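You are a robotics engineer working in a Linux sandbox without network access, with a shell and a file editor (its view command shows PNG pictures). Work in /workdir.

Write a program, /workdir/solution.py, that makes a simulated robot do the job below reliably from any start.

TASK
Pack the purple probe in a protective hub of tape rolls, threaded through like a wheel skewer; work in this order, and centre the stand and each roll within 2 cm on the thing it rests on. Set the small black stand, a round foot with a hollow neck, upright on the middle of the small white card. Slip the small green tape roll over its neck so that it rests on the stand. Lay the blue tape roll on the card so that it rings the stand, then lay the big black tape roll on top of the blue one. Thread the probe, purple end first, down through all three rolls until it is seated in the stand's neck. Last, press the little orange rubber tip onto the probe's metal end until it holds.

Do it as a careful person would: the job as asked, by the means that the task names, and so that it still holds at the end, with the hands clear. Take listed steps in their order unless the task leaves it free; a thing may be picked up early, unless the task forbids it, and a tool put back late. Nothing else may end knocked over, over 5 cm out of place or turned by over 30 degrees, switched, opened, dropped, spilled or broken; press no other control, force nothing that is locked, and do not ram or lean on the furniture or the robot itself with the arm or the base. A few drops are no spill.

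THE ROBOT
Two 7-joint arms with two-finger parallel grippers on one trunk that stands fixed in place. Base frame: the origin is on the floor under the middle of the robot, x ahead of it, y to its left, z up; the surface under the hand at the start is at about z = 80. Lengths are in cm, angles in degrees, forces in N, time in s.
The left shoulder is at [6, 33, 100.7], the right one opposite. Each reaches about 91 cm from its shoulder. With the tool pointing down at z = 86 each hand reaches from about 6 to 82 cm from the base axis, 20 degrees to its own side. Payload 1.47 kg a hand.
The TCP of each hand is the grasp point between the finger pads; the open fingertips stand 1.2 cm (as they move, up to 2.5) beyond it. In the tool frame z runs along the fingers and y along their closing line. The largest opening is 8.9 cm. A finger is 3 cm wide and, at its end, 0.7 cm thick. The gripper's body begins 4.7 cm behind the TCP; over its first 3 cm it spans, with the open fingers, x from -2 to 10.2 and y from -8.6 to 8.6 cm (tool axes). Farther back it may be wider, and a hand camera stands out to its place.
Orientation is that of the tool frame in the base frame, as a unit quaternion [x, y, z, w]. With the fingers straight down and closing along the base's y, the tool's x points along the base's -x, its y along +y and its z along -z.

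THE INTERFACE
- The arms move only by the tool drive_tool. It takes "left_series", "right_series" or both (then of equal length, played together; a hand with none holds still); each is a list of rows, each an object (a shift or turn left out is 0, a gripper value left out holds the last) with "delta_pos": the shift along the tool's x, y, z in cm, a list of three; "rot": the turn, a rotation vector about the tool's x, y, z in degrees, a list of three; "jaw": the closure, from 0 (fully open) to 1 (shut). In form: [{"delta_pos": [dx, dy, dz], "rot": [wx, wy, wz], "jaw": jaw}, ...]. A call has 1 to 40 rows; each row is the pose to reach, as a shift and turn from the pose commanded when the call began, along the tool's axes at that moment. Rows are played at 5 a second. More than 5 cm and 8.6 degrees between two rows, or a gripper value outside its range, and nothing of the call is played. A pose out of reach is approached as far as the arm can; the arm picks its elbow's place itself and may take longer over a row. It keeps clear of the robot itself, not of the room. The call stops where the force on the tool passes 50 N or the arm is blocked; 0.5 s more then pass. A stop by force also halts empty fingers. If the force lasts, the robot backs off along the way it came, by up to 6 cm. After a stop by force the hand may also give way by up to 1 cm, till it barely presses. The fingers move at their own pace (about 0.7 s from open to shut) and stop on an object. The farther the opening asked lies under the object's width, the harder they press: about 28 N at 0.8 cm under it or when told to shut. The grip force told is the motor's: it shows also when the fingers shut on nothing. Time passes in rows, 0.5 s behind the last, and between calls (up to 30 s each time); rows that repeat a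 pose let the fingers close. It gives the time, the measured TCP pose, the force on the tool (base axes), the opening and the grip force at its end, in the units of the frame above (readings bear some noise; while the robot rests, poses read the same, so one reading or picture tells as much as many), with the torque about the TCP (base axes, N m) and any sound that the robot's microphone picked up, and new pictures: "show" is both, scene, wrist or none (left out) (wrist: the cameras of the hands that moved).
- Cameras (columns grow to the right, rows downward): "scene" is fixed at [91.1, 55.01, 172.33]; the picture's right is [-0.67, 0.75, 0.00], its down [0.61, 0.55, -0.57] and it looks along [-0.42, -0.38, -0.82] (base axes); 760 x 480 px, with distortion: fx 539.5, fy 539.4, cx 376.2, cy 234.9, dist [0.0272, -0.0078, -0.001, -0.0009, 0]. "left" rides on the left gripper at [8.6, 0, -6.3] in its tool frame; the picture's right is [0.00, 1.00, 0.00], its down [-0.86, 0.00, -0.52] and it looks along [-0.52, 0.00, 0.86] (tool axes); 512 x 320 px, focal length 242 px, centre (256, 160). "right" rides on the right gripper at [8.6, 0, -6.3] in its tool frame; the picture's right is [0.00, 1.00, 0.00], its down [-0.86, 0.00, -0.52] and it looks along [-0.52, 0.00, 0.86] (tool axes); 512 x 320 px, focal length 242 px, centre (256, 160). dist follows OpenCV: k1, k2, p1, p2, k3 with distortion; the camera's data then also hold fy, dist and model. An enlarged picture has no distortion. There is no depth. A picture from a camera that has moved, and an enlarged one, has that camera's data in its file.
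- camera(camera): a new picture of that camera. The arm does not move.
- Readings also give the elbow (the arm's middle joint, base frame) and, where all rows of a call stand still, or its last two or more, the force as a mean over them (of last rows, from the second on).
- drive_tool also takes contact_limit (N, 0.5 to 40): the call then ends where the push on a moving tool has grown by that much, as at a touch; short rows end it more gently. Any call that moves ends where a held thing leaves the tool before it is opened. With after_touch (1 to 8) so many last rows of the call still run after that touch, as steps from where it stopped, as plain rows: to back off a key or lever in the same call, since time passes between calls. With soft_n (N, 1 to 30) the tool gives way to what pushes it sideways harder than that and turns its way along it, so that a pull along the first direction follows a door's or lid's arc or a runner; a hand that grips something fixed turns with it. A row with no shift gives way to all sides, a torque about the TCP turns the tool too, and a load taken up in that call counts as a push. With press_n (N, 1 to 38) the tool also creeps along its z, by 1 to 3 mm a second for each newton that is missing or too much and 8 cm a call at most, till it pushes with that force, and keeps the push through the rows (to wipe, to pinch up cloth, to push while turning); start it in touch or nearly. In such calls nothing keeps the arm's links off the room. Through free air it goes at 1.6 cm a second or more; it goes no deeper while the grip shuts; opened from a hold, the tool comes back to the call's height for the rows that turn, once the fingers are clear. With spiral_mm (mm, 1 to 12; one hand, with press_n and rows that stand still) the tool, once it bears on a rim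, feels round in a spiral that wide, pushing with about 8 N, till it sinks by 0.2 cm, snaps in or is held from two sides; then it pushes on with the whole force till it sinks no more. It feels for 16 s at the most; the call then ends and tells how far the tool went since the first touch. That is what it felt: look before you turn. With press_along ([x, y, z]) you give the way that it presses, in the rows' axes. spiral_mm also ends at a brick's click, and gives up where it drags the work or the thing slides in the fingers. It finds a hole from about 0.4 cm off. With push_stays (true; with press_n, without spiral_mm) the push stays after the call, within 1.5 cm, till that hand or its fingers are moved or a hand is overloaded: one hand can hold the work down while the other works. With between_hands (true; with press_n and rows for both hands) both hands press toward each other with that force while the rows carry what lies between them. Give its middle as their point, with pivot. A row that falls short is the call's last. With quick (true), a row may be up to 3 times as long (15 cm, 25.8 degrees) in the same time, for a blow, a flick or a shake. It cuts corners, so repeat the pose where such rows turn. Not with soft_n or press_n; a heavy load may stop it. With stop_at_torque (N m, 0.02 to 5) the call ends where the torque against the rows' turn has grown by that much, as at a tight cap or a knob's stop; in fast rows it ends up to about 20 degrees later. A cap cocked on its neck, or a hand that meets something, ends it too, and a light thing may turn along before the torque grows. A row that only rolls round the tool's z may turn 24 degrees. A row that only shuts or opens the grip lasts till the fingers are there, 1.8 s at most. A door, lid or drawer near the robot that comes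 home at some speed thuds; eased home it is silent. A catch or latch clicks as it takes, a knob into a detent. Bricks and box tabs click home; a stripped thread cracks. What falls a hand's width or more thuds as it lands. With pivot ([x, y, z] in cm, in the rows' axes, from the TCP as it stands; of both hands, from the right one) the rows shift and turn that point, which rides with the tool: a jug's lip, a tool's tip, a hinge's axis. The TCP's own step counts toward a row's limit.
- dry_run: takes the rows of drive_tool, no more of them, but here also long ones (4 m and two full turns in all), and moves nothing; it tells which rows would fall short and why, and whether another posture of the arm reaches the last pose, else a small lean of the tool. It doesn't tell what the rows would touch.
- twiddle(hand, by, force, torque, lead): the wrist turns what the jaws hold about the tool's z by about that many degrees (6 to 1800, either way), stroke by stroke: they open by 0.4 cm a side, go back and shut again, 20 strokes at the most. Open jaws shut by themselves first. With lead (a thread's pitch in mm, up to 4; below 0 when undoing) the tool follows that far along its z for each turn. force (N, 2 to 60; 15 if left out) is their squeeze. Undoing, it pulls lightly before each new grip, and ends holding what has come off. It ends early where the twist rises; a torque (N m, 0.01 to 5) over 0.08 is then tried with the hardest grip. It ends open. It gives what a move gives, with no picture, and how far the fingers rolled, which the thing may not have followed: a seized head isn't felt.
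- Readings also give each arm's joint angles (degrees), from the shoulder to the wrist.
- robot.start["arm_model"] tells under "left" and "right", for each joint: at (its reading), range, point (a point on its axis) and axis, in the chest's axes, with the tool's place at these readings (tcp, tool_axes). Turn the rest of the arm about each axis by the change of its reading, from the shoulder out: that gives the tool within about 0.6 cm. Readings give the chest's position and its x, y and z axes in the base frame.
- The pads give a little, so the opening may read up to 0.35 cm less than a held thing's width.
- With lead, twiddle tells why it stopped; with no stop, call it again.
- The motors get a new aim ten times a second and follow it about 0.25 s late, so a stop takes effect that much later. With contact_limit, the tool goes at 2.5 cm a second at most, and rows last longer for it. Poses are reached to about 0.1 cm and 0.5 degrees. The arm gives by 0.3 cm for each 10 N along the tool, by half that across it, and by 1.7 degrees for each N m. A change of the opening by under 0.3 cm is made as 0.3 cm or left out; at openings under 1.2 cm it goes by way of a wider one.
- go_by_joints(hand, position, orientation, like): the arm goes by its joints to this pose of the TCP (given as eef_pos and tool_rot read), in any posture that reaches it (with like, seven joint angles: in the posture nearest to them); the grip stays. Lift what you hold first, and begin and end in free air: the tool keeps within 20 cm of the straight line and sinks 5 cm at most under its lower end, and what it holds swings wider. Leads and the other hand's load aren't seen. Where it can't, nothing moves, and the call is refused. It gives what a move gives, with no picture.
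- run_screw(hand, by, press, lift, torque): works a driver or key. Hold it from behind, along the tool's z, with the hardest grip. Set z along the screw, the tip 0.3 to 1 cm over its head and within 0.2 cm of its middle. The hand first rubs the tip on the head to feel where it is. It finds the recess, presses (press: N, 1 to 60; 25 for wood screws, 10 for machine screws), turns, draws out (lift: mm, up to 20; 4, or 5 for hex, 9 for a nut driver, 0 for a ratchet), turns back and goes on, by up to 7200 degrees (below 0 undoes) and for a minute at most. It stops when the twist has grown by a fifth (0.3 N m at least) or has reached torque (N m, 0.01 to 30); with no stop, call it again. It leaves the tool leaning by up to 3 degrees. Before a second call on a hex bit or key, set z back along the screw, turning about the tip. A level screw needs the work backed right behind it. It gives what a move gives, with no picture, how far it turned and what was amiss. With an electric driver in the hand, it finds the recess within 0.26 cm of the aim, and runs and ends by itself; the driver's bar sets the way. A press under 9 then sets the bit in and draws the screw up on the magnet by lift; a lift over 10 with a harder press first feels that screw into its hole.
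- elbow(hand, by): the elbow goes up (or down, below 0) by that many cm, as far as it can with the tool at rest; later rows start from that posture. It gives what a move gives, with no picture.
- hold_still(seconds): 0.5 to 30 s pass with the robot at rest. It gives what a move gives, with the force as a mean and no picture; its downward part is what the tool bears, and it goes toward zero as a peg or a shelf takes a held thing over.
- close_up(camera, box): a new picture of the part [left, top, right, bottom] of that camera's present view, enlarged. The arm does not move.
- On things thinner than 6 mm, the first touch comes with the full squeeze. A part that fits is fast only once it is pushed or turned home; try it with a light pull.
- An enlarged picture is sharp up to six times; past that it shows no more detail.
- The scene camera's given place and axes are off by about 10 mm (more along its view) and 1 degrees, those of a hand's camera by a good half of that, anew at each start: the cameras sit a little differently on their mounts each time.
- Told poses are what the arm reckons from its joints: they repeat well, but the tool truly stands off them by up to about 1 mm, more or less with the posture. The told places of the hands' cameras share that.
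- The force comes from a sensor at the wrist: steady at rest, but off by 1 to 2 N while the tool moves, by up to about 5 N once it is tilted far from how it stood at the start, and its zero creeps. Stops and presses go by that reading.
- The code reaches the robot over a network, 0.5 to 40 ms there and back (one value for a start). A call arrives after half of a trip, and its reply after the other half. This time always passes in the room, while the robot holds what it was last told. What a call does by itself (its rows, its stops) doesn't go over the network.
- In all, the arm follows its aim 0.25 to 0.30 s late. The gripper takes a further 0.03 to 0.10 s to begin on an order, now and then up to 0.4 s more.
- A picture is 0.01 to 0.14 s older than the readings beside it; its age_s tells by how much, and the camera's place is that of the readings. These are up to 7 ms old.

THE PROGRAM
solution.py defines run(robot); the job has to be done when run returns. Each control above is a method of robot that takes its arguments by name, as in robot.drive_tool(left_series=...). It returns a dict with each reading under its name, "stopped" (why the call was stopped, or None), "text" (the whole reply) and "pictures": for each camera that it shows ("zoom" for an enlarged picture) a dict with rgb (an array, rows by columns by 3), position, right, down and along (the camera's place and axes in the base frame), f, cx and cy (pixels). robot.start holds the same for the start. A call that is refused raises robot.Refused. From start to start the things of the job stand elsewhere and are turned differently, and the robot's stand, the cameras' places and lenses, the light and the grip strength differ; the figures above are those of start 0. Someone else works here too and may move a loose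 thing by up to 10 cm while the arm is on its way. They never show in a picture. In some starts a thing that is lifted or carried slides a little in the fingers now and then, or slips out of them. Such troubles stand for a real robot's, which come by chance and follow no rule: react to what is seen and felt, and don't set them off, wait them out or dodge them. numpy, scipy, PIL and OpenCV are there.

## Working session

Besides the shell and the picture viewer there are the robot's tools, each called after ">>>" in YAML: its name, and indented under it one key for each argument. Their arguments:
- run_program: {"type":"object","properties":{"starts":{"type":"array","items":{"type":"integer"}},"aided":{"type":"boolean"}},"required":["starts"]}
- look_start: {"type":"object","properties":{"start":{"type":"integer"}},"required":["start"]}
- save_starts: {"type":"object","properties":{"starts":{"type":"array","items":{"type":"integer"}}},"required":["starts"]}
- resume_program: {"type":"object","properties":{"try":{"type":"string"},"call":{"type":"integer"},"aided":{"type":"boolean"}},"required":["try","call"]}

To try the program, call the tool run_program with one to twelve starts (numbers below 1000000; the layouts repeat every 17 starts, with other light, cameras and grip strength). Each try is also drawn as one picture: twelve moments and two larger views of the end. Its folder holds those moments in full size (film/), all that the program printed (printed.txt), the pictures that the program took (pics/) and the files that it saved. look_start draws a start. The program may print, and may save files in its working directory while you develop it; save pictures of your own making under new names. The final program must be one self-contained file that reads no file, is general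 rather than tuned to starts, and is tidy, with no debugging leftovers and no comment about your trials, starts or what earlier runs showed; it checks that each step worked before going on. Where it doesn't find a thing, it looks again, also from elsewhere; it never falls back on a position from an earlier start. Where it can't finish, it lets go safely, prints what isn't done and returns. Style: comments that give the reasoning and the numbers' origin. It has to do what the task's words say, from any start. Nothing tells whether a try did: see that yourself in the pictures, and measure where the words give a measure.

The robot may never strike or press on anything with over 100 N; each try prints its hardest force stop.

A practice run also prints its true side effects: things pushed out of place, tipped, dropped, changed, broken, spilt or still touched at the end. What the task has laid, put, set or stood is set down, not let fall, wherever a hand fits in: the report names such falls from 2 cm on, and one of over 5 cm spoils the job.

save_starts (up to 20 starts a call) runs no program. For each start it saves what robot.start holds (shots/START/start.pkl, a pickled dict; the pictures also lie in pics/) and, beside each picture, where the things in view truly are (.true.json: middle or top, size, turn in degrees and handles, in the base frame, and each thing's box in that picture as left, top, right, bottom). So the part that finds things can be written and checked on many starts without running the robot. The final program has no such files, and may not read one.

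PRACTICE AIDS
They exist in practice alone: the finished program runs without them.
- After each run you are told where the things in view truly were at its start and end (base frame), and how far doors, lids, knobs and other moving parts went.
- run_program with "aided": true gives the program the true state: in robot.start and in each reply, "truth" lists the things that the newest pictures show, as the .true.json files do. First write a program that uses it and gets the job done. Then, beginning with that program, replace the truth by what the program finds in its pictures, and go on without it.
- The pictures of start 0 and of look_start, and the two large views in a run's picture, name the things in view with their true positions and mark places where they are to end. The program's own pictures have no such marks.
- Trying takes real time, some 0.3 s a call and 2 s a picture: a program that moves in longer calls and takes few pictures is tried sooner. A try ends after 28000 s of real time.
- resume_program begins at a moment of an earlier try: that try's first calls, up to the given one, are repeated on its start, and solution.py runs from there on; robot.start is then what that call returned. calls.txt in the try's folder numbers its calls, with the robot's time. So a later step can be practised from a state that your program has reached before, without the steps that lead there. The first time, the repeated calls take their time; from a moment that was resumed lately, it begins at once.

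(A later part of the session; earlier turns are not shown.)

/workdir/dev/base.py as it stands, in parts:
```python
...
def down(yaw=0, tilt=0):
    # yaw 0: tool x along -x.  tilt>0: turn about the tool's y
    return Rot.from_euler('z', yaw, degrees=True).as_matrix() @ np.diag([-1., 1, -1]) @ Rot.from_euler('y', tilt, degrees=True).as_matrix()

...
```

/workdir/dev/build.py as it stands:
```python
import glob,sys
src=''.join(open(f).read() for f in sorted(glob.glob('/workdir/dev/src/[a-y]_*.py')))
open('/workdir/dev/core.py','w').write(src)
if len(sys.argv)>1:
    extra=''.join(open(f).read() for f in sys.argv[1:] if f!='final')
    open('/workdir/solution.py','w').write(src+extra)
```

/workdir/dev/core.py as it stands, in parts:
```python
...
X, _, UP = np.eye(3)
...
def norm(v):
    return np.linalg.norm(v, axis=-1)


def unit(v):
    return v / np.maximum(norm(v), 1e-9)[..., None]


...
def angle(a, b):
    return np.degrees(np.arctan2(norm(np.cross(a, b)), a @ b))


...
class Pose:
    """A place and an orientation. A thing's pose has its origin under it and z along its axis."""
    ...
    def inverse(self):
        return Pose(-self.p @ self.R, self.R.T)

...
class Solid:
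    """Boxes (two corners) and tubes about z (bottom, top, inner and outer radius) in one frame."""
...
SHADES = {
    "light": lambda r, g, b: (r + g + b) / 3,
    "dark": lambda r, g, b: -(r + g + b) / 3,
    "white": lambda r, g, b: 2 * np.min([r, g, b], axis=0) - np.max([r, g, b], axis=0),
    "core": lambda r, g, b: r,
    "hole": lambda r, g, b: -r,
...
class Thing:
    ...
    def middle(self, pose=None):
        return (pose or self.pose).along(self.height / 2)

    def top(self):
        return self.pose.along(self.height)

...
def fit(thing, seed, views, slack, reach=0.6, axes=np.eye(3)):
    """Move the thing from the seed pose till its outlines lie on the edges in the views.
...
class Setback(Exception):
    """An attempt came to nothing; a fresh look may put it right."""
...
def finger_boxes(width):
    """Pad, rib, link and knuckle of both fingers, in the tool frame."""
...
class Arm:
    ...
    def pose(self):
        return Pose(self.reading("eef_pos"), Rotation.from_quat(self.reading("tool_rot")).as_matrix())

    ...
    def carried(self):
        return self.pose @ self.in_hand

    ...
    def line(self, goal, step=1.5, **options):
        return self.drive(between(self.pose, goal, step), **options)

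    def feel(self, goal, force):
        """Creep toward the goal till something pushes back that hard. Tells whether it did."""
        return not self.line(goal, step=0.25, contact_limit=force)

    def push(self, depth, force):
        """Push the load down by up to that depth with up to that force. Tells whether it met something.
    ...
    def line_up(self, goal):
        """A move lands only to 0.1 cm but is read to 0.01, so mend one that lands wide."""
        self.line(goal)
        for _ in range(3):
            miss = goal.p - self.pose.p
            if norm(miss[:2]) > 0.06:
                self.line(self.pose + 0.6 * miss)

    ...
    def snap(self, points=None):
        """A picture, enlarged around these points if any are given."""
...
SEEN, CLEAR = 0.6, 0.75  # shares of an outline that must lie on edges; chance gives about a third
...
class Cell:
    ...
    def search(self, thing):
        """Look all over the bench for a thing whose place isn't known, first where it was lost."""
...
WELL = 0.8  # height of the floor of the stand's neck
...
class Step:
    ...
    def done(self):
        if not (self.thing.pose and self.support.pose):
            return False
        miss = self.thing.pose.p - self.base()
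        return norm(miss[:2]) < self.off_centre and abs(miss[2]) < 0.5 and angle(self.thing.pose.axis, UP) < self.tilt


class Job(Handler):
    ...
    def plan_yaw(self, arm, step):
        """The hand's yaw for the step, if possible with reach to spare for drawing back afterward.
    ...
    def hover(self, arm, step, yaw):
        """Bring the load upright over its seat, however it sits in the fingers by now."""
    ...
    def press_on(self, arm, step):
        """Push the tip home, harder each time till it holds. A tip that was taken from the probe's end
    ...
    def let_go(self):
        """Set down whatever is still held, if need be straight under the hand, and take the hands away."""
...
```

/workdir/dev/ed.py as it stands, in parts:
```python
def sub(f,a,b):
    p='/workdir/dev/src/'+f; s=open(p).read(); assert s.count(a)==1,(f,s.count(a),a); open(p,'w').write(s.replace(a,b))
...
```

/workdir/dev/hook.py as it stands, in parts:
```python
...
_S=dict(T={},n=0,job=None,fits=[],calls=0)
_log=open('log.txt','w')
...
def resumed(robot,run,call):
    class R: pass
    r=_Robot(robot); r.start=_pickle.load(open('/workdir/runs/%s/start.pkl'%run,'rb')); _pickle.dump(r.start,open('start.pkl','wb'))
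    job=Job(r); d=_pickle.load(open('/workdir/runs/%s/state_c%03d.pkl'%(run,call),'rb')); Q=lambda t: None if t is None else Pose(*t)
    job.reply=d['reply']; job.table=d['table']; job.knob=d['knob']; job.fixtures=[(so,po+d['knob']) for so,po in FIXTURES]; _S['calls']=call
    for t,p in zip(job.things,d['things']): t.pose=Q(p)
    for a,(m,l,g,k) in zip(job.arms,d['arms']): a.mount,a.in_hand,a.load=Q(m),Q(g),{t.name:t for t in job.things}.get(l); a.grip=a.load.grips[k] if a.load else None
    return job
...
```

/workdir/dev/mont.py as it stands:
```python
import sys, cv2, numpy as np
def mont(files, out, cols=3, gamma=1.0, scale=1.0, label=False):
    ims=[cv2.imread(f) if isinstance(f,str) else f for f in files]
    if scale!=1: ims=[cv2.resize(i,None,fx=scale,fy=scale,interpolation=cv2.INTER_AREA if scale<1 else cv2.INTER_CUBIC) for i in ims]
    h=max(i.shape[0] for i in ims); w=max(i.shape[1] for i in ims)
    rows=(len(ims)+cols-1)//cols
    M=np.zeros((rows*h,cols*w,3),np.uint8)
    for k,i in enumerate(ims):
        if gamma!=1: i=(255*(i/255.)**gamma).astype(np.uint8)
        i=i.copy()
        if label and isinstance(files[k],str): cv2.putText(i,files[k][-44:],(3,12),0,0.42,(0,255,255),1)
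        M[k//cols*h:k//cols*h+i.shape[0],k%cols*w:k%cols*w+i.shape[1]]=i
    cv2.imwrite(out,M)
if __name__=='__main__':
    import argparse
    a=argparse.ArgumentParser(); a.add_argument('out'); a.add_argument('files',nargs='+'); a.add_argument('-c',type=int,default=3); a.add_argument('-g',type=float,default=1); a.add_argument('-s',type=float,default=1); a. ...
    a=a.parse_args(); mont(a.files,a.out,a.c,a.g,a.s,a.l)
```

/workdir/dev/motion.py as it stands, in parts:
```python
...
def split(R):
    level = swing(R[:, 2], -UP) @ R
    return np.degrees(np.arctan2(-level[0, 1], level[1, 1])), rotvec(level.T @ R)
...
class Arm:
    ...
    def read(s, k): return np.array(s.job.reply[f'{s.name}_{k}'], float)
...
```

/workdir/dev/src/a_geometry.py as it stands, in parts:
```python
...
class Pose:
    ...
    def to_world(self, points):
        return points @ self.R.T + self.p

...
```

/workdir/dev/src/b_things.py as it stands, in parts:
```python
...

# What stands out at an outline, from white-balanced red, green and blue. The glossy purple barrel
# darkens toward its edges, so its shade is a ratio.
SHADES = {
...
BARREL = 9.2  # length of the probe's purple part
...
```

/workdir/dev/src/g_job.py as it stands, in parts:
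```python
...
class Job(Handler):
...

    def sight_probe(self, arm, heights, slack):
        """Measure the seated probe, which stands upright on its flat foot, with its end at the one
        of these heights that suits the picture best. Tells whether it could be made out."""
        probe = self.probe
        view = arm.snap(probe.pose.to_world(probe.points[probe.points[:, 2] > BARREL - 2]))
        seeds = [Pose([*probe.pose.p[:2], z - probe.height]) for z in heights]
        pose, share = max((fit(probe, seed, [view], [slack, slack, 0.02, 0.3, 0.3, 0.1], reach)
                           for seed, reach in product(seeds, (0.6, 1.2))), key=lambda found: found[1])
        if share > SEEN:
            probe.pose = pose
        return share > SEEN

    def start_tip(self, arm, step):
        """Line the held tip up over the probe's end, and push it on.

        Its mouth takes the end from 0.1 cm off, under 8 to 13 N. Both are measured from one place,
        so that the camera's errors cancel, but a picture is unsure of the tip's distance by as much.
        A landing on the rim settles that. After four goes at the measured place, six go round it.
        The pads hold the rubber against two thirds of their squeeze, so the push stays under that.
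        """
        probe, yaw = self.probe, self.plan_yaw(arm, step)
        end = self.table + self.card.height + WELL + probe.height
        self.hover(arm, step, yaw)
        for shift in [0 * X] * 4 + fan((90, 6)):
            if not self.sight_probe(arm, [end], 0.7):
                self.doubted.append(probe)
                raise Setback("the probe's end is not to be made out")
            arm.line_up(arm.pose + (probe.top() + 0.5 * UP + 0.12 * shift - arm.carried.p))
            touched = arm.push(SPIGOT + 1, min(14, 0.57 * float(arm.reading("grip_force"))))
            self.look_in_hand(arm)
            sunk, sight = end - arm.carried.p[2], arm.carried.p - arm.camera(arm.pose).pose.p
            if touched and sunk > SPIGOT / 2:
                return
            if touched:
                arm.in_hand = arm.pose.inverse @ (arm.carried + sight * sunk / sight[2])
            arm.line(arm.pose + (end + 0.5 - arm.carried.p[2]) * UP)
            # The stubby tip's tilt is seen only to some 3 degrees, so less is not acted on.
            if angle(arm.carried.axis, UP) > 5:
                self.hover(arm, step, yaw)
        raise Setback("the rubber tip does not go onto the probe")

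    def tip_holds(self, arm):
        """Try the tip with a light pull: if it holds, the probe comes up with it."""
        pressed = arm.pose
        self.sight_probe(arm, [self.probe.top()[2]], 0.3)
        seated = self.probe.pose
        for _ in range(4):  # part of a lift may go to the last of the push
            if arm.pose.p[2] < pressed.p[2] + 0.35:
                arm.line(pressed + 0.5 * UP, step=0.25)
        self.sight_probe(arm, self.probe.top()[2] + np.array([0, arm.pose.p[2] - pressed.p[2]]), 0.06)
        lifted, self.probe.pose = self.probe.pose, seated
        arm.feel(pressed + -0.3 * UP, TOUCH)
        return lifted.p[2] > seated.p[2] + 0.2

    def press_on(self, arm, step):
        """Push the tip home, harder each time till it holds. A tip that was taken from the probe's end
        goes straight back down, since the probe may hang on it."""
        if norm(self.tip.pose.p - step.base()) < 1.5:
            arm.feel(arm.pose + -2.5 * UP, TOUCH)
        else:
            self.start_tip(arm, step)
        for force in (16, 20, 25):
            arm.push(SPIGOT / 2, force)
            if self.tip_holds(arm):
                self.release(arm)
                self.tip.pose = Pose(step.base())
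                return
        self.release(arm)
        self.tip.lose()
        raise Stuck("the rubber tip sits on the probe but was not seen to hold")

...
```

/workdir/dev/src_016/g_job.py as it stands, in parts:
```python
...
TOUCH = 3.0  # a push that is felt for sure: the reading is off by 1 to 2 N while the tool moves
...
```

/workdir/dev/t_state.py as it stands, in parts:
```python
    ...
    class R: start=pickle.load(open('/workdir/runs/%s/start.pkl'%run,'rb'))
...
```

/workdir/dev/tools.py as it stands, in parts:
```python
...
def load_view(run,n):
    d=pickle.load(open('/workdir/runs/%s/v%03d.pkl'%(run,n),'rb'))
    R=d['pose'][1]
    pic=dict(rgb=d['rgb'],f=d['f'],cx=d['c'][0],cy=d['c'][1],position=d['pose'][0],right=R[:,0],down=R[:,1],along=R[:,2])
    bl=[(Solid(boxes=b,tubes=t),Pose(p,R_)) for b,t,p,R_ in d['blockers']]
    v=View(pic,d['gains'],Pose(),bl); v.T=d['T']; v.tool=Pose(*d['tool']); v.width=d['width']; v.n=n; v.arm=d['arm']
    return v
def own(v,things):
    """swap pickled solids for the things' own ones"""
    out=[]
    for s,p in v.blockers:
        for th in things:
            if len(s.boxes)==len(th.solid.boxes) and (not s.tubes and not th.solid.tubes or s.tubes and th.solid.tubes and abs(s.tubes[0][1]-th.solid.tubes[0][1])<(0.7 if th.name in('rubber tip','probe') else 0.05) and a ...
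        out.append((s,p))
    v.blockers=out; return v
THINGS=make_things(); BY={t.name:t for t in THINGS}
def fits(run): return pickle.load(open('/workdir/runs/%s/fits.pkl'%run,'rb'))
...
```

View /workdir/pics/a.png

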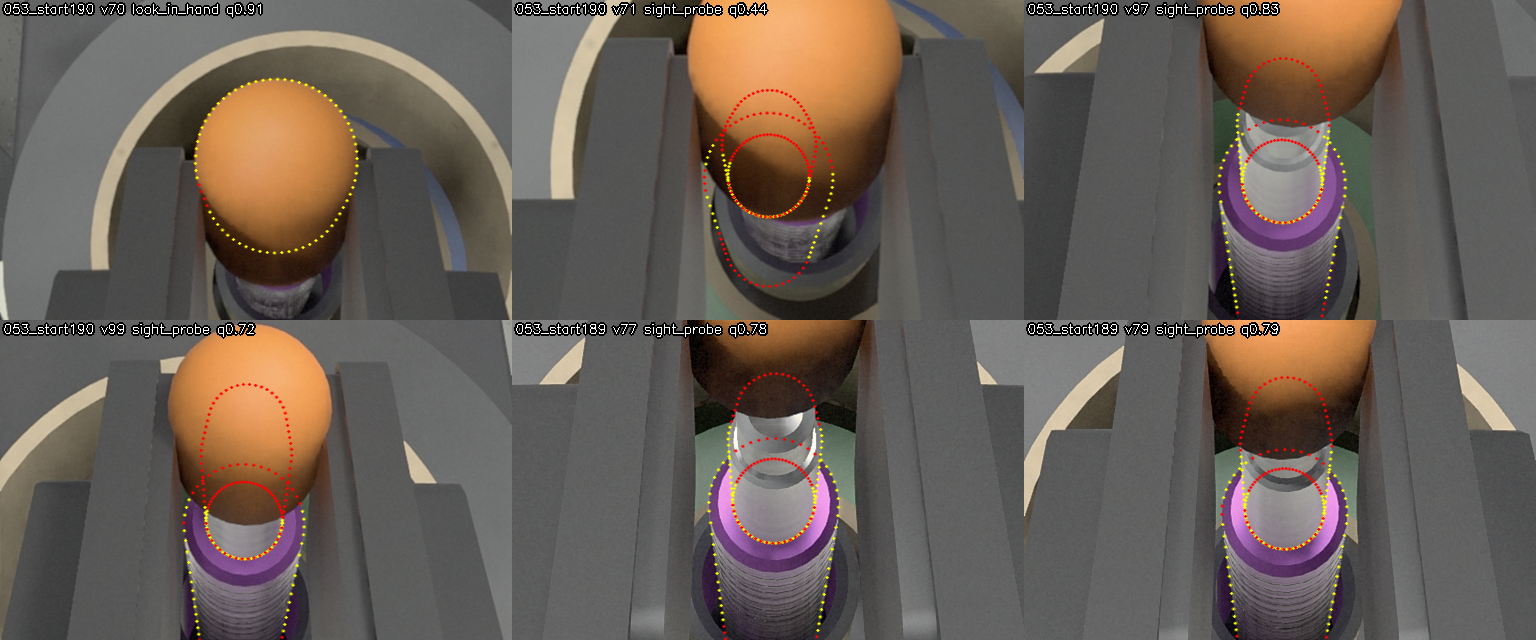

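```bash
cd /workdir/dev; cat > t_hold.py <<'E'
from tools import *
import re
probe=BY['probe']; out=[]
def sight(v,seed,slack):
    return max((fit(probe,seed,[v],[*slack,0.3,0.3,0.1],r) for r in (0.6,1.2)),key=lambda f:f[1])
for f in sorted(glob.glob('/workdir/runs/0[2345]*/log.txt')):
    run=f.split('/')[3]
    L=open(f).read().split('\n')
    for i,l in enumerate(L):
        if '> tip_holds' in l:
            j=i+1
            while j<len(L) and '-> ' not in L[j]: j+=1
            if j>=len(L): continue
            res=L[j].split('->')[1].strip()
            ns=sorted({int(re.search(r'fit v(\d+)',x).group(1)) for x in L[i:j] if ' q ' in x})
            if len(ns)!=2: continue
            try: a,b=[own(load_view(run,n),THINGS) for n in ns]
            except Exception: continue
            seed=Pose(*[f for f in fits(run) if f['n']==ns[0]][0]['seed'])
            p0,q0=sight(a,seed,[0.3,0.3,0.3])
            lift=b.tool.p[2]-a.tool.p[2]
            c=b.tool@a.tool.inverse@p0
            p1,q1=sight(b,c+-lift/2*UP,[0.1,0.1,0.5])
            p2,q2=sight(a,p0+lift/2*UP,[0.1,0.1,0.5])
            e=p1.p[2]-p0.p[2]-lift; out.append(e)
            if abs(e)>0.1 or res!='True' or min(q0,q1)<0.85 or p2.p[2]-p0.p[2]>0.1:
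              print(run,res,'steep %.0f lift %.2f'%(angle(a.pose.p-probe.middle(p0)-3*UP,UP),lift),'z0 %.2f'%(p0.p[2]-seed.p[2]),'rise %.2f (%.2f) q %.2f %.2f'%(p1.p[2]-p0.p[2],e,q0,q1),'null %.2f'%(p2.p[2]-p0.p[2]))
print(len(out),np.mean(out),np.std(out))
E
python3 t_hold.py
```

```text
021_start11 False steep 22 lift 0.46 z0 0.05 rise 0.45 (-0.01) q 1.00 0.90 null 0.06
021_start11 True steep 22 lift 0.55 z0 0.02 rise 0.65 (0.10) q 0.99 0.90 null 0.08
021_start2 True steep 37 lift 0.49 z0 0.21 rise 0.61 (0.12) q 0.95 0.95 null 0.12
022_start20 True steep 45 lift 0.39 z0 -0.07 rise 0.19 (-0.20) q 0.80 0.82 null 0.04
022_start22 True steep 36 lift 0.45 z0 0.13 rise 0.45 (0.00) q 0.86 0.80 null 0.08
022_start26 True steep 40 lift 0.40 z0 0.19 rise 0.49 (0.09) q 0.99 0.98 null 0.12
024_start101 True steep 52 lift 0.46 z0 -0.02 rise 0.43 (-0.03) q 0.80 0.88 null -0.00
031_start117 True steep 21 lift 0.43 z0 0.10 rise 0.49 (0.06) q 0.84 0.88 null 0.04
033_start114 True steep 22 lift 0.43 z0 -0.02 rise 0.54 (0.11) q 0.81 0.79 null 0.04
034_start117 False steep 55 lift 0.41 z0 0.01 rise 0.00 (-0.41) q 0.86 0.85 null 0.00
046_start142 True steep 37 lift 0.52 z0 0.01 rise 0.40 (-0.12) q 0.97 0.95 null 0.05
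050_start183 False steep 42 lift 0.00 z0 -0.06 rise 0.00 (0.00) q 0.82 0.86 null -0.01
050_start183 False steep 47 lift 0.01 z0 0.01 rise 0.14 (0.13) q 0.34 0.37 null 0.06
050_start183 False steep 47 lift 0.43 z0 0.03 rise 2.08 (1.65) q 0.31 0.33 null 0.23
051_start16 False steep 50 lift 0.02 z0 -0.03 rise 0.00 (-0.02) q 0.89 0.82 null -0.01
051_start16 False steep 51 lift 0.01 z0 -0.04 rise 0.02 (0.01) q 0.91 0.88 null -0.01
051_start16 False steep 51 lift 0.01 z0 -0.07 rise 0.04 (0.03) q 0.84 0.95 null -0.02
053_start189 False steep 18 lift 0.42 z0 -0.08 rise 0.40 (-0.02) q 0.75 0.74 null -0.01
053_start189 False steep 18 lift 0.48 z0 -0.09 rise 0.44 (-0.04) q 0.80 0.76 null -0.01
053_start189 False steep 18 lift 0.54 z0 -0.10 rise 0.40 (-0.14) q 0.90 0.92 null -0.03
053_start190 True steep 16 lift 0.44 z0 0.09 rise 0.44 (-0.00) q 0.68 0.82 null 0.06
108 0.011739352306856536 0.1708970653212351
```

```bash
cd /workdir/dev; cat > t_shade.py <<'E'
from tools import *
import core
tip=BY['rubber tip']
old=SHADES['orange']
new=lambda r,g,b: 100*(r-b)/(r+g+b+30)
new2=lambda r,g,b: 50*np.tanh(3*(r-b)/(r+g+b+30))
rows=[];ims=[]
for f in sorted(glob.glob('/workdir/runs/0[345]*/fits.pkl')):
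    run=f.split('/')[3]; seen=set()
    for F in fits(run):
        if F['name']=='rubber tip' and F['who']=='look_in_hand' and F['n'] not in seen:
            seen.add(F['n'])
            try: v=own(load_view(run,F['n']),THINGS)
            except Exception: continue
            v.blockers=[(Solid(boxes=finger_boxes(v.width-0.5)),v.tool)]
            seed=Pose(*F['seed']); res=[]
            for sh in (old,new,new2):
                SHADES['orange']=sh; v.shades={}
                p,q=fit(tip,seed,[v],F['slack'],axes=F['axes']); res.append((p,q))
            cross=angle(seed.axis,-v.tool.axis)
            d=[np.r_[v.tool.R.T@(p.p-res[0][0].p),angle(p.axis,res[0][0].axis)] for p,q in res[1:]]
            rows.append((cross,[q for p,q in res],d))
            if cross>45:
                print(run,F['n'],'cross %.0f'%cross,' | '.join('q%.2f t%.1f m%.2f'%(q,angle(p.axis,seed.axis),norm(p.p-seed.p)) for p,q in res))
U=[r for r in rows if r[0]<=45 and r[1][0]>0.7]
print(len(U),np.mean([r[1] for r in U],0)); 
for k in (0,1): print(np.mean([r[2][k] for r in U],0).round(3),np.std([r[2][k] for r in U],0).round(3))
E
python3 t_shade.py
```

```text
031_start117 122 cross 65 q1.00 t0.9 m0.15 | q1.00 t0.8 m0.21 | q1.00 t0.8 m0.24
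031_start117 124 cross 66 q1.00 t0.4 m0.10 | q1.00 t0.4 m0.17 | q1.00 t0.3 m0.21
031_start117 126 cross 66 q1.00 t0.1 m0.06 | q1.00 t0.3 m0.14 | q1.00 t0.4 m0.17
031_start117 128 cross 66 q1.00 t0.2 m0.11 | q1.00 t0.1 m0.18 | q1.00 t0.1 m0.22
031_start117 130 cross 66 q1.00 t0.4 m0.05 | q1.00 t0.6 m0.12 | q1.00 t0.7 m0.15
033_start114 70 cross 65 q1.00 t0.4 m0.11 | q1.00 t0.5 m0.17 | q1.00 t0.7 m0.20
033_start114 72 cross 65 q1.00 t0.1 m0.08 | q1.00 t0.3 m0.16 | q1.00 t0.5 m0.20
053_start189 76 cross 65 q0.81 t3.2 m0.19 | q0.92 t0.9 m0.20 | q0.93 t1.1 m0.17
053_start189 78 cross 68 q0.93 t3.4 m0.24 | q0.99 t3.3 m0.25 | q0.99 t3.3 m0.22
053_start189 80 cross 65 q0.91 t1.1 m0.09 | q1.00 t1.7 m0.02 | q1.00 t1.5 m0.03
053_start190 68 cross 65 q0.84 t8.9 m0.50 | q0.99 t1.3 m0.26 | q0.99 t1.6 m0.20
053_start190 69 cross 56 q0.90 t6.8 m0.18 | q1.00 t6.2 m0.33 | q1.00 t6.1 m0.36
053_start190 70 cross 49 q0.91 t2.6 m0.14 | q1.00 t12.1 m0.60 | q1.00 t12.1 m0.63
053_start190 96 cross 65 q1.00 t2.6 m0.12 | q1.00 t2.8 m0.16 | q1.00 t3.0 m0.20
053_start190 98 cross 62 q1.00 t0.3 m0.02 | q1.00 t0.7 m0.06 | q1.00 t0.7 m0.09
216 [0.99207612 0.99805876 0.99639164]
[-0.003  0.     0.002  0.258] [0.03  0.006 0.028 0.241]
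[ 0.022  0.001 -0.019  0.218] [0.03  0.006 0.028 0.266]
```

```bash
cd /workdir/dev; grep -n '"orange"\|\.hue' src/*.py; cat > t_shade2.py <<'E'
from tools import *
tip=BY['rubber tip']
old=SHADES['orange']
new=lambda r,g,b: 100*(r-b)/(r+g+b+30)
rows={}
for f in sorted(glob.glob('/workdir/runs/0[45]*/fits.pkl')):
    run=f.split('/')[3]; seen=set()
    for F in fits(run):
        if F['name']=='rubber tip' and F['who'] in('confirm','examine','agreement','survey','search') and (F['n'],F['who']) not in seen and F['q']>0.6:
            seen.add((F['n'],F['who']))
            try: vs=[own(load_view(run,n),THINGS) for n in F['ns']]
            except Exception: continue
            seed=Pose(*F['seed']); res=[]
            for sh in (old,new):
                SHADES['orange']=sh
                for v in vs: v.shades={}
                res.append(fit(tip,seed,vs,F['slack'],axes=F['axes']))
            los=unit(tip.middle(res[0][0])-vs[-1].pose.p); d=tip.middle(res[1][0])-tip.middle(res[0][0])
            rows.setdefault(F['who'],[]).append([res[0][1],res[1][1],d@los,norm(d-los*(d@los)),angle(res[0][0].axis,res[1][0].axis)])
            if res[1][1]<res[0][1]-0.08 or norm(d)>0.2: print(run,F['n'],F['who'],np.round(rows[F['who']][-1],2))
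for k,r in rows.items(): print(k,len(r),np.mean(r,0).round(3),np.std(r,0).round(3))
E
python3 t_shade2.py
```

```text
src/b_things.py:15:    "orange": lambda r, g, b: r - b,
src/b_things.py:21:    "orange": lambda r, g, b: (r > 1.35 * g + 4) & (g > 1.25 * b),
src/b_things.py:63:        self.rings, self.hue, self.grips = rings, hue, grips
src/b_things.py:135:                [Outline(turned([(0, 0.78), (0.09, 0.8)] + dome), "orange")], hue="orange",
src/c_vision.py:131:    return len(r) > 0 and (np.mean(b - r > 0.12 * (b + r + 10)) > 0.3) != (roll.hue == "blue")
src/d_spot.py:82:    return patches(view, thing.hue, z + thing.radius, 0.1 * side, 5 * side)
src/f_cell.py:250:            places = [patch.mean(0) for patch in coloured(thing, view, self.table)] if thing.hue else []
051_start183 106 agreement [ 1.    0.92 -0.05  0.01  0.02]
053_start189 73 examine [0.63 0.54 0.26 0.16 7.78]
053_start190 65 examine [ 0.56  0.63  0.2   0.22 18.02]
053_start190 82 examine [ 0.6   0.46 -0.06  0.17 21.19]
confirm 217 [0.996 0.998 0.    0.006 0.015] [0.031 0.017 0.005 0.005 0.073]
examine 5 [ 0.681  0.646  0.073  0.112 11.047] [0.162 0.18  0.134 0.089 7.355]
agreement 24 [ 0.994  0.99  -0.055  0.012  0.035] [0.027 0.031 0.027 0.005 0.026]
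```

```bash
cd /workdir/dev; cat ed.py; python3 - <<'EOF'
from ed import *
sub('b_things.py','''    "orange": lambda r, g, b: r - b,
''','''    "orange": lambda r, g, b: 100 * (r - b) / (r + g + b + 30),
''')
sub('b_things.py','''# What stands out at an outline, from white-balanced red, green and blue. The glossy purple barrel
# darkens toward its edges, so its shade is a ratio.''','''# What stands out at an outline, from white-balanced red, green and blue. The glossy purple barrel
# darkens toward its edges, and the fingers cast shadows on the orange tip, so these shades are ratios.''')
a=open('src/g_job.py').read()
i=a.index('    def sight_probe'); j=a.index('    def start_tip')
a=a[:i]+'''    def sight_probe(self, arm, seed, aside, up):
        """Measure the upright probe, which may be off that pose by so much aside and so much up or
        down. Gives None if it can't be made out."""
        probe = self.probe
        view = arm.snap(seed.to_world(probe.points[probe.points[:, 2] > BARREL - 2]))
        pose, share = max((fit(probe, seed, [view], [aside, aside, up, 0.3, 0.3, 0.1], reach) for reach in (0.6, 1.2)),
                          key=lambda found: found[1])
        return pose if share > SEEN else None

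'''+a[j:]
open('src/g_job.py','w').write(a)
sub('g_job.py','''            if not self.sight_probe(arm, [end], 0.7):
                self.doubted.append(probe)
                raise Setback("the probe's end is not to be made out")
''','''            seen = self.sight_probe(arm, Pose([*probe.pose.p[:2], end - probe.height]), 0.7, 0.02)
            if not seen:
                self.doubted.append(probe)
                raise Setback("the probe's end is not to be made out")
            probe.pose = seen
''')
a=open('src/g_job.py').read()
i=a.index('    def tip_holds'); j=a.index('    def press_on')
a=a[:i]+'''    def tip_holds(self, arm):
        """Try the tip with a light pull: if it holds, the probe comes up with it. The second measure
        starts halfway between the two outcomes, so that it leans to neither."""
        pressed, seated = arm.pose, self.sight_probe(arm, self.probe.pose, 0.3, 0.3)
        if not seated:
            return False
        for _ in range(4):  # part of a lift may go to the last of the push
            if arm.pose.p[2] < pressed.p[2] + 0.35:
                arm.line(pressed + 0.5 * UP, step=0.25)
        halfway = seated + (arm.pose.p - pressed.p) * [1, 1, 0.5]
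        lifted = self.sight_probe(arm, halfway, 0.1, 0.5)
        arm.feel(pressed + -0.3 * UP, TOUCH)
        return bool(lifted) and lifted.p[2] > max(halfway.p[2], seated.p[2] + 0.17)

'''+a[j:]
open('src/g_job.py','w').write(a)
EOF
grep -n "class Pose" -A45 src/a_geometry.py
```

```text
def sub(f,a,b):
    p='/workdir/dev/src/'+f; s=open(p).read(); assert s.count(a)==1,(f,s.count(a),a); open(p,'w').write(s.replace(a,b))
def between(f,a,b,new):
    p='/workdir/dev/src/'+f; s=open(p).read(); assert s.count(a)==1,(f,a); i=s.index(a); j=s.index(b,i); open(p,'w').write(s[:i]+new+s[j:])
65:class Pose:
66-    """A place and an orientation. A thing's pose has its origin under it and z along its axis."""
67-
68-    def __init__(self, p=(0, 0, 0), R=np.eye(3)):
69-        self.p, self.R = np.array(p, float), R
70-
71-    def __matmul__(self, other):
72-        return Pose(self.to_world(other.p), self.R @ other.R)
73-
74-    def __add__(self, shift):
75-        return Pose(self.p + shift, self.R)
76-
77-    @property
78-    def axis(self):
79-        return self.R[:, 2]
80-
81-    @property
82-    def inverse(self):
83-        return Pose(-self.p @ self.R, self.R.T)
84-
85-    def along(self, distance):
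86-        return self.p + distance * self.axis
87-
88-    def to_world(self, points):
89-        return points @ self.R.T + self.p
90-
91-    def to_local(self, points):
92-        return (points - self.p) @ self.R
93-
94-
95-def laid_flat(pose, z):
96-    """The pose set upright on level z."""
97-    return Pose([*pose.p[:2], z], rot([0, 0, heading(pose.R[:, 0])]))
98-
99-
100-class Solid:
101-    """Boxes (two corners) and tubes about z (bottom, top, inner and outer radius) in one frame."""
102-
103-    def __init__(self, boxes=(), tubes=()):
104-        self.boxes, self.tubes = [np.array(box, float) for box in boxes], tubes
105-
106-    def distance(self, points):
107-        """How far each point lies outside; below 0 inside."""
108-        r, h = np.hypot(points[..., 0], points[..., 1]), points[..., 2]
109-        gaps = [np.maximum(low - points, points - high) for low, high in self.boxes]
110-        gaps += [np.stack([np.maximum(h0 - h, h - h1), np.maximum(r0 - r if r0 else -r1, r - r1)], -1)
```

```bash
cd /workdir/dev; cat src/f_cell.py
```

```text
# ---------------------------------------------------------------------------- the work cell

# How far a first guess may be off (three shifts, three turns) for a thing that rests flat on a
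# known level, and for one that may lie anyhow.
RESTING = [1.5, 1.5, 0.02, 0.05, 0.05, 6]
LOOSE = [1.5, 1.5, 1.5, 12, 12, 12]
SEEN, CLEAR = 0.6, 0.75  # shares of an outline that must lie on edges; chance gives about a third
BENCH_LOW, BENCH_HIGH = np.array([28.0, -70.0]), np.array([84.0, 70.0])  # what the hands can reach
MARGIN = 1.5  # room kept to everything on the way


class Stuck(Exception):
    """The job can't go on."""


class Cell:
    """What is known of the bench, and the looking and moving that rest on it."""

    def __init__(self, robot):
        self.robot, self.reply = robot, robot.start
        self.things = make_things()
        self.card, self.stand, self.green, self.blue, self.black, self.probe, self.tip = self.things
        self.arms = self.left, self.right = Arm(self, "left"), Arm(self, "right")
        self.table = 80.0  # as told; the first camera calibration measures it
        self.knob, self.fixtures = None, []

    # -- room

    def solids(self, skip=()):
        held = [arm.load for arm in self.arms]
        return self.fixtures + [(thing.solid, thing.pose) for thing in self.things
                                if thing.pose and thing not in held and thing not in skip]

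    def room(self, points, skip=()):
        """The least distance of these points from the fixtures and the things; the card lies flat."""
        points = points[points[:, 2] < max(self.table + 20, points[:, 2].min() + 3)]
        return min([solid.distance(pose.to_local(points)).min()
                    for solid, pose in self.solids((self.card, *skip))], default=np.inf)

    def skin(self, arm):
        skin = hand_skin(arm.width)
        return np.vstack([skin, arm.in_hand.to_world(arm.load.skin)]) if arm.load else skin

    def route(self, arm, goal):
        """Rows that go up, across and down, no higher than needed; None if the arm has no such way.

        Going across, an empty hand stays over anything that may be loose on the bench, and a load
        over the flat things. Near its ends the way may be as tight as the ends are; but it goes
        across with less than the full margin only for a short hop, or from under an overhang.
        """
        start, skin = arm.pose, self.skin(arm)
        floor = self.table + (3.0 if arm.load else 7.0)
        margin = MARGIN + (2.5 if arm.load and arm.grip.makeshift else 0)
        ends = [(end.p, self.room(end.to_world(skin))) for end in (start, goal)]

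        def roomy(poses, least):
            for pose in poses:
                needed = min([margin] + [room - 0.1 + 0.1 * norm(pose.p - p) for p, room in ends])
                if self.room(pose.to_world(skin)) < max(needed, least):
                    return False
            return True

        short = norm(goal.p - start.p) < 6 and norm(rotvec(start.R.T @ goal.R)) < 20
        heights = min(start.p[2], goal.p[2]) + np.array([0, 1, 2, 3, 4.5, 6, 8, 10, 13, 16, 20])
        for least, height, long_way in product([0.1] if short else [margin, 0.1], heights, (False, True)):
            over_start, over_goal = (end + max(height - end.p[2], 0) * UP for end in (start, goal))
            up = between(start, over_start, 2) if height > start.p[2] else []
            across = between(over_start, over_goal, 2.5, long_way)
            down = between(over_goal, goal, 2) if height > goal.p[2] else []
            high = short or all(pose.to_world(skin)[:, 2].min() >= floor for pose in across[:-1])
            if (high and roomy([over_start, *across], least) and roomy(up + down, -np.inf)
                    and arm.follow(up + across + down) is not None):
                return up + across + down
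        return None

    def park(self, arm):
        """Take the hand out to its own side, beside the bench's front edge."""
        rest = Pose([30, 48 * arm.side, 108], attitude(110 * arm.side))
        if norm(arm.pose.p - rest.p) > 2:
            self.rise(arm)
            arm.swing_to(rest)

    def overhead(self, arm, pose):
        """The pose raised to where a move by the joints, which may sag 5 cm, stays clear of everything.
        The arm reaches less far up there, so it comes in till the elbow is bent by 40 degrees."""
        over = Pose([min(pose.p[0], 56), pose.p[1], max(pose.p[2], self.table + 26)], pose.R)
        inward = unit((arm.model_points[0] - over.p) * [1, 1, 0])
        for nearer in (over + back * inward for back in range(0, 17, 4)):
            joints = arm.posture(nearer)
            if joints is not None and joints[3] > 40:
                return nearer
        return over

    def rise(self, arm):
        """Lift the hand out from among the things."""
        if arm.pose.p[2] < self.table + 24:
            clear = self.overhead(arm, arm.pose)
            arm.drive(self.route(arm, clear) or between(arm.pose, clear, 2))

    def travel(self, arm, goal):
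        """Bring the hand to a pose in free air."""
        other = self.arms[arm is self.left]
        if other.side * (other.pose.p[1] - goal.p[1]) < 60:
            self.park(other)
        path = self.route(arm, goal)
        # On long ways the elbow drifts round; an empty hand doesn't let it go past 70 degrees.
        if path is None or (not arm.load and abs(arm.follow(path)[2]) > 70):
            self.rise(arm)
            arm.swing_to(self.overhead(arm, goal))
            path = self.route(arm, goal)
        if path is None or not arm.drive(path) or norm(arm.pose.p - goal.p) > 1:
            raise Setback(f"the {arm.name} hand did not get where it should")

    def visit(self, arm, goal):
        """Travel with an empty hand, and tell whether it got there: the arm shuns its own trunk."""
        with suppress(Setback):
            self.travel(arm, goal)
            return True
        return False

    # -- finding things

    def confirm(self, arm, thing, seed, needed=SEEN):
        """Measure the thing in a close picture if it is about where the seed says."""
        views = [arm.snap(seed.to_world(thing.points))]
        pose, share = fit(thing, seed, views, RESTING)
        # Rims that lie 0.35 cm apart may be taken for each other, so a poor fit is begun anew nearby.
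        for shift in fan((90, 6)) if share < 0.85 else []:
            found = fit(thing, seed + 0.4 * shift, views, RESTING)
            pose, share = found if found[1] > share + 0.03 else (pose, share)
        # It may be tilted after all; and the barrel of a lying probe fits as well the other way round.
        rivals = [(seed, LOOSE)]
        if thing is self.probe and seed.axis[2] < 0.7:
            rivals.append((pose @ Pose(BARREL * UP, rot([180, 0, 0])), RESTING))
        for rival, slack in rivals:
            found = fit(thing, rival, views, slack)
            pose, share = found if found[1] > share + 0.12 else (pose, share)
        if share > SEEN:
            thing.last_place = thing.middle(pose)  # worth a look from all sides, if this one won't do
        if share > needed:
            thing.pose = pose
        return share > needed

    def guesses(self, thing, view):
        """Poses in which a wide picture may show the thing resting on the bench."""
        if thing is self.card:
            seeds = card_seeds(view, BENCH_LOW, BENCH_HIGH, self.table)
        elif thing is self.probe:
            seeds = probe_seeds(thing, view, self.table)
        elif thing is self.tip:
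            seeds = [laid_flat(Pose(points.mean(0)), self.table) for points in coloured(thing, view, self.table)]
        else:
            seeds = ring_seeds(thing, view, BENCH_LOW, BENCH_HIGH, self.table)
        return [seed for seed in seeds if self.on_bench(thing.middle(seed))][:8]

    def on_bench(self, point, inset=-5):
        """Whether the point is over the open bench top, within reach, and that far behind the front
        edge; a first guess at a thing near that edge may fall 5 cm before it."""
        under = np.r_[point[:2], self.table + 1]
        return (np.all((point[:2] > BENCH_LOW) & (point[:2] < BENCH_HIGH))
                and point[0] > self.knob[0] - BENCH_FRONT + inset
                and all(solid.distance(pose.to_local(under)) > 0 for solid, pose in self.fixtures))

    def spot(self, arm, thing, view):
        """Pick the thing out of a wide picture, and confirm it; one picture has to be a clear one."""
        found = sorted((fit(thing, seed, [view], RESTING) for seed in self.guesses(thing, view)), key=lambda f: -f[1])
        return any(self.confirm(arm, thing, pose, CLEAR) for pose, share in found[:3] if share > 0.3)

    def look(self, arm, thing):
        """Measure the thing from where the hand is: where it was, or else anywhere in view."""
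        return bool(thing.pose and self.confirm(arm, thing, thing.pose)) or self.spot(arm, thing, arm.snap())

    def lookouts(self, near=None):
        """Move a hand from one high view of the bench to the next, and yield it at each."""
        places = [(62, 22), (62, -22), (46, 0), (48, 42), (48, -42)]
        if near is not None:
            places = [np.clip(near[:2], (42, -50), (64, 50))] + sorted(places, key=lambda p: norm(p - near[:2]))
        for yaw, tilt, distance in ((180, 31, 38), (90, 15, 34), (270, 15, 34)):
            for x, y in places:
                arm = self.left if y >= 0 else self.right
                pose = arm.aimed_at(np.array([x, y, self.table]), attitude(yaw, tilt), distance, off_axis=31)
                if arm.strain(arm.posture(pose)) < 4 and self.visit(arm, pose):
                    yield arm

    def views_around(self, place):
        """Look at a place from above and from the sides that the arm gets to, yielding it each time."""
        arm = self.left if place[1] >= 0 else self.right
        facing, skin = rot([0, 0, heading(arm.model_points[0] - place)]), hand_skin(arm.width)
        for side in fan((0, 1), (30, 4)):
            poses = [arm.aimed_at(place, swing(UP, facing @ side) @ attitude(yaw, 31), 34, off_axis=31)
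                     for yaw in range(0, 360, 30)]
            cost, pose = min(((arm.strain(arm.posture(pose)) + norm(rotvec(arm.pose.R.T @ pose.R)) / 200, pose)
                              for pose in poses if self.room(pose.to_world(skin)) > 3),
                             key=lambda option: option[0], default=(np.inf, None))
            if cost < 6 and self.visit(arm, pose):
                yield arm

    def examine(self, thing, place):
        """Find how the thing lies near that place, be it tilted or on top of others."""
        views, bundles, seeds = [], [], []
        for arm in self.views_around(place):
            view = arm.snap()
            if thing.rings:
                views.append(view)
                seeds += outline_seeds(thing, view, place)[:4]
                continue
            patch = min(coloured(thing, view, place[2]), key=lambda p: norm(p.mean(0) - place), default=None)
            if patch is not None and norm(patch.mean(0) - place) < 10:
                views.append(arm.snap(patch.mean(0) + 0.7 * thing.height * np.array(fan((90, 4)))))
                bundles.append(unit(patch - view.pose.p))
        if bundles and thing is self.probe:
            middle, line = meeting_point(views, bundles, place), common_line(bundles)
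            seeds = [thing.about(middle + shift * axis, axis) for axis in (line, -line) for shift in (-1, 0.5, 2)]
            seeds += probe_seeds(thing, views[0], self.table)
        elif bundles:
            middle = meeting_point(views, bundles, place)
            seeds = [thing.about(middle, axis) for axis in fan((0, 1), (45, 6), (90, 10), (135, 6))]

        def rank(found):
            """From above, the tip looks the same upside down and sunk 0.5 cm into the bench."""
            pose, share = found
            return max(self.table - 0.2 - pose.to_world(thing.points)[:, 2].min(), 0) - share

        rough = sorted((fit(thing, seed, views, LOOSE, reach=1.2) for seed in seeds), key=rank)
        poses = [fit(thing, pose, views, LOOSE)[0] for pose, _ in rough[:4] if self.on_bench(thing.middle(pose))]
        pose, share = min(((pose, agreement(thing, pose, views)) for pose in poses), key=rank, default=(None, 0))
        if share > SEEN:
            thing.pose = self.settled(thing, pose)
        return share > SEEN

    def settled(self, thing, pose):
        """A pose that is nearly flat on the bench, standing or lying, made exactly so. A roll has
        two like faces; its top is the one that looks up, or else toward the robot."""
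        middle, axis = thing.middle(pose), pose.axis
        if isinstance(thing, Roll) and axis @ (UP - 0.1 * X) < 0:
            axis = -axis
        flat, level = (UP, thing.height / 2) if axis[2] > 0.7 else (unit(axis * [1, 1, 0]), thing.radius)
        if angle(axis, flat) < 4 and abs(middle[2] - self.table - level) < 0.5:
            middle, axis = np.r_[middle[:2], self.table + level], flat
        return thing.about(middle, axis)

    def search(self, thing):
        """Look all over the bench for a thing whose place isn't known, first where it was lost."""
        tried = []
        for arm in self.lookouts(thing.last_place):
            view = arm.snap()
            # One picture doesn't tell how the tip lies, nor whether the probe is propped up.
            if thing not in (self.probe, self.tip) and self.spot(arm, thing, view):
                return
            places = [patch.mean(0) for patch in coloured(thing, view, self.table)] if thing.hue else []
            if thing.last_place is not None and thing is not self.card:
                places = sorted(places, key=lambda place: norm(place - thing.last_place)) + [thing.last_place]
            for place in (np.r_[place[:2], self.table + 2] for place in places):
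                if self.on_bench(place) and all(norm(place - other) > 4 for other in tried):
                    tried.append(place)
                    if self.examine(thing, place):
                        return
        raise Stuck(f"the {thing.name} is nowhere to be seen")

    def find_fixtures(self, arm):
        """Place the bench's fixtures by the stop knob, the only red disc 3 cm across, if it is in view."""
        for points in patches(arm.snap(), "red", self.table + KNOB_HEIGHT, 6, 14):
            middle = points.mean(0)
            if norm(points - middle).max() < 2.4 and np.all(middle[:2] < BENCH_HIGH + 5):
                self.knob = middle - KNOB_HEIGHT * UP
                self.fixtures = [(solid, pose + self.knob) for solid, pose in FIXTURES]
                return True
        return False

    def survey(self):
        """Calibrate both cameras, and find the fixtures and every thing.

        The fixtures come first, roughly, since the plates of the sample bars are as big as the card.
        """
        if not any(map(self.find_fixtures, chain(self.arms, self.lookouts()))):
            raise Stuck("the bench's fixtures could not be placed")
        if not any(self.look(arm, self.card) for arm in self.arms):
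            self.search(self.card)
        # An arm's own errors grow as it stretches, so the nearer one measures the bench's level.
        near, far = self.arms if self.card.pose.p[1] > 0 else self.arms[::-1]
        self.calibrate(near, table_slack=0.05)
        self.calibrate(far, table_slack=0.005)
        placed = False
        for arm in self.lookouts():
            placed = placed or self.find_fixtures(arm)
            view = arm.snap()
            missing = [thing for thing in self.things if not (thing.pose or self.spot(arm, thing, view))]
            if placed and not missing:
                return

    # -- calibrating

    def card_edges(self, arm):
        """The card's edges in a picture. The camera may be 2 cm off its told place along its view,
        which makes the card seem that much higher or lower."""
        card, view, slack = self.card, arm.snap(), [1, 1, 1, 2, 2, 2]
        seeds = [card.pose] + [seed for rise in (0, 1.5, -1.5)
                               for seed in card_seeds(view, BENCH_LOW, BENCH_HIGH, self.table + rise)[::2]]
        fits = [fit(card, fit(card, seed, [view], slack, reach=1.5)[0], [view], slack) for seed in seeds]
        pose, share = max((found for found in fits if self.on_bench(found[0].p)),
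                          key=lambda found: found[1], default=(None, 0))
        if share < SEEN:
            return None
        if pose.R[:, 0] @ card.pose.R[:, 0] < 0:  # half a turn looks the same, but all sightings must agree
            pose = pose @ Pose(R=rot([0, 0, 180]))
        if norm((pose.p - card.pose.p)[:2]) > 3:
            card.pose = laid_flat(pose, self.table)
        places, planes, _, clear, _ = find_edges(card, pose, view, 0.15)
        true = (np.abs(np.sum(planes * (places - view.pose.p), axis=1)) < 0.06) & (clear > 0.9)
        return view.told, pose.to_local(places[true]), planes[true] @ view.pose.R

    def sight_card(self, arm):
        """The card's edges from seven poses, or from those of them that the arm gets to.

        Turns about the upright give the camera's place across the tool, tilts its place along the
        tool, and two heights part its direction from its place. The fingertips stay 9 cm up.
        """
        middle, sightings = self.card.pose.p, []
        away = middle - arm.model_points[0]
        # Beyond 58 cm from the shoulder the hand leans in, which gains 0.6 cm a degree.
        lean = rot(unit(np.cross(away, UP)) * np.clip((norm(away[:2]) - 58) / 0.6, 0, 28))
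        for turn, tilt, height in ((-100, 0, 24), (-100, 25, 14), (-100, 0, 10), (0, 0, 10), (100, 0, 10),
                                   (100, 25, 14), (100, 0, 24)):
            R = lean @ attitude(heading(away) + 180 + arm.side * turn, tilt)
            pose = Pose(middle - R[:, 2] * height / lean[2, 2], R)
            if arm.strain(arm.posture(pose)) < 4 and self.visit(arm, pose):
                sightings.append(self.card_edges(arm))
        return [sighting for sighting in sightings if sighting]

    def fit_mount(self, sightings, table_slack):
        """The camera's mount and the card's pose that suit the sightings best, and the mean miss."""
        def unpack(x):
            return Pose(x[:3], rot(x[3:6])), Pose(self.card.pose.p + x[6:9], rot([0, 0, x[9]]) @ self.card.pose.R)

        def misses(x):
            mount, card = unpack(x)
            return np.concatenate([np.sum(planes * (told @ mount).to_local(card.to_world(places)), axis=1)
                                   for told, places, planes in sightings])

        # The mount is off by some 0.6 cm and 0.6 degrees. A picture's 70 places share the arm's
        # error of 0.05 cm, so each weighs a quarter.
        x = least_squares(lambda x: np.r_[misses(x) / 0.2, x[:6] / 0.6, x[8] / table_slack], np.zeros(10)).x
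        return *unpack(x), misses(x).std()

    def calibrate(self, arm, table_slack):
        """Find how the camera truly sits on the hand: so that it sees one card from every side.

        Misses beyond the arm's own error mean that a sighting is false, so one may be left out, or
        else that the card was moved meanwhile.
        """
        for tolerance in (0.06, 0.1, 0.15):
            self.card.pose = laid_flat(self.card.pose, self.table)
            sightings = self.sight_card(arm)
            for count in range(len(sightings), max(len(sightings) - 2, 3), -1):
                mount, card, miss = min((self.fit_mount(kept, table_slack) for kept in combinations(sightings, count)),
                                        key=lambda found: found[2])
                if miss < tolerance:
                    arm.mount, self.card.pose, self.table = mount, card, card.p[2]
                    return
            self.card.lose()
            self.search(self.card)
        raise Stuck(f"the {arm.name} camera could not be calibrated")
```

```bash
cd /workdir/dev; ls ../runs/053_start189/state_* ../runs/053_start190/state_* | tail -30 | xargs -n1 basename | tr '\n' ' '; cat > x_res.py <<'E'
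def run(robot):
    job=resumed(robot,'053_start189',191)
    job.survey=lambda: None
    try:
        arm=job.right; step=job.steps[-1]; probe=job.probe
        yaw=job.plan_yaw(arm,step); end=job.table+job.card.height+WELL+probe.height
        job.hover(arm,step,yaw)
        probe.pose=job.sight_probe(arm,Pose([*probe.pose.p[:2],end-probe.height]),0.7,0.02)
        arm.line_up(arm.pose+(probe.top()+0.5*UP-arm.carried.p))
        arm.push(2,4)
        print('after a 4 N touch:',job.tip_holds(arm),arm.carried.p)
        arm.line(arm.pose+1.5*UP)
        job.press_on(arm,step)
        print([s.done() for s in job.steps])
    finally:
        job.let_go(); _pickle.dump(_S['fits'],open('fits.pkl','wb')); _log.close()
E
python3 build.py hook.py x_res.py
```

```text
state_c067.pkl state_c075.pkl state_c084.pkl state_c092.pkl state_c101.pkl state_c109.pkl state_c118.pkl state_c128.pkl state_c137.pkl state_c145.pkl state_c154.pkl state_c164.pkl state_c183.pkl state_c191.pkl state_c049.pkl state_c058.pkl state_c066.pkl state_c074.pkl state_c083.pkl state_c091.pkl state_c100.pkl state_c110.pkl state_c119.pkl state_c129.pkl state_c140.pkl state_c150.pkl state_c169.pkl state_c177.pkl state_c228.pkl state_c237.pkl 
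```

>>> resume_program:
  try: "053_start189"
  call: 191

```text
start 189: the program ran to its end; ended at 413 s after 26 calls; force stops 0; side effects: none; picture: runs/054_start189/film.png
truly, at the start (base frame, cm): probe stand middle [72.5, 26.4, 82.8], turned 88.0 degrees; test log card middle [44.8, 9.5, 80.0], turned -179.0 degrees; insulating tape middle [62.5, 11.2, 80.9], turned -23.0 degrees; masking tape middle [49.4, 27.8, 81.2], turned 111.0 degrees; duct tape middle [45.7, -44.0, 82.4], turned -84.0 degrees; touch probe middle [45.6, -10.0, 80.8], turned -90.0 degrees; probe stand well top [72.6, 26.4, 80.9], turned 88.0 degrees; plus jog button middle [69.2, 37.3, 85.6], slid to -0.0 (shut 0.0, open 0.4); minus jog button middle [69.2, 41.3, 85.6], slid to -0.0 (shut 0.0, open 0.4); rubber tip middle [63.0, -2.0, 81.1], turned -90.0 degrees; sweep button middle [69.2, 45.7, 85.6], slid to -0.0 (shut 0.0, open 0.4); stop knob middle [74.3, 34.9, 87.9], slid to 0.0 (shut 0.0, open 0.8); log button middle [68.7, -23.5, 85.2], slid to -0.0 (shut 0.0, open 0.4); meter switch middle [71.3, -16.7, 85.7], turned to 60.0 degrees (shut 0.0, open 60.0); home button middle [69.2, 49.7, 85.6], slid to -0.0 (shut 0.0, open 0.4)
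truly, at the end (base frame, cm): probe stand middle [45.1, 9.4, 82.8], turned 81.0 degrees; test log card middle [44.9, 9.5, 80.0], turned -179.0 degrees; insulating tape middle [45.3, 9.5, 82.3], turned -24.0 degrees; masking tape middle [45.2, 9.4, 81.3], turned 106.0 degrees; duct tape middle [45.1, 9.4, 85.0], turned -92.0 degrees; touch probe middle [45.0, 9.3, 87.3], turned -133.0 degrees; probe stand well top [45.1, 9.4, 80.9], turned 81.0 degrees; rubber tip middle [45.0, 9.3, 93.8], turned 120.0 degrees
truly, parts that move: plus jog button slides from 0 (shut) to 4 (open) mm: -0 at the start, -0 to -0 on the way, -0 at the end; minus jog button slides from 0 (shut) to 4 (open) mm: -0 at the start, -0 to -0 on the way, -0 at the end; sweep button slides from 0 (shut) to 4 (open) mm: -0 at the start, -0 to -0 on the way, -0 at the end; stop knob slides from 0 (shut) to 8 (open) mm: 0 at the start, 0 to 0 on the way, 0 at the end; log button slides from 0 (shut) to 4 (open) mm: -0 at the start, -0 to -0 on the way, -0 at the end; meter switch turns from 0 (shut) to 60 (open) degrees: 60 at the start, 60 to 60 on the way, 60 at the end; home button slides from 0 (shut) to 4 (open) mm: -0 at the start, -0 to -0 on the way, -0 at the end; turntable turns from 0 (shut) to 90 (open) degrees: 90 at the start, 90 to 90 on the way, 90 at the end
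after a 4 N touch: False [45.2   9.32 92.82]
[np.True_, np.True_, np.True_, np.True_, np.True_, np.True_]
```

```bash
cd /workdir/dev; python3 build.py hook.py
```

```text
(no output)
```

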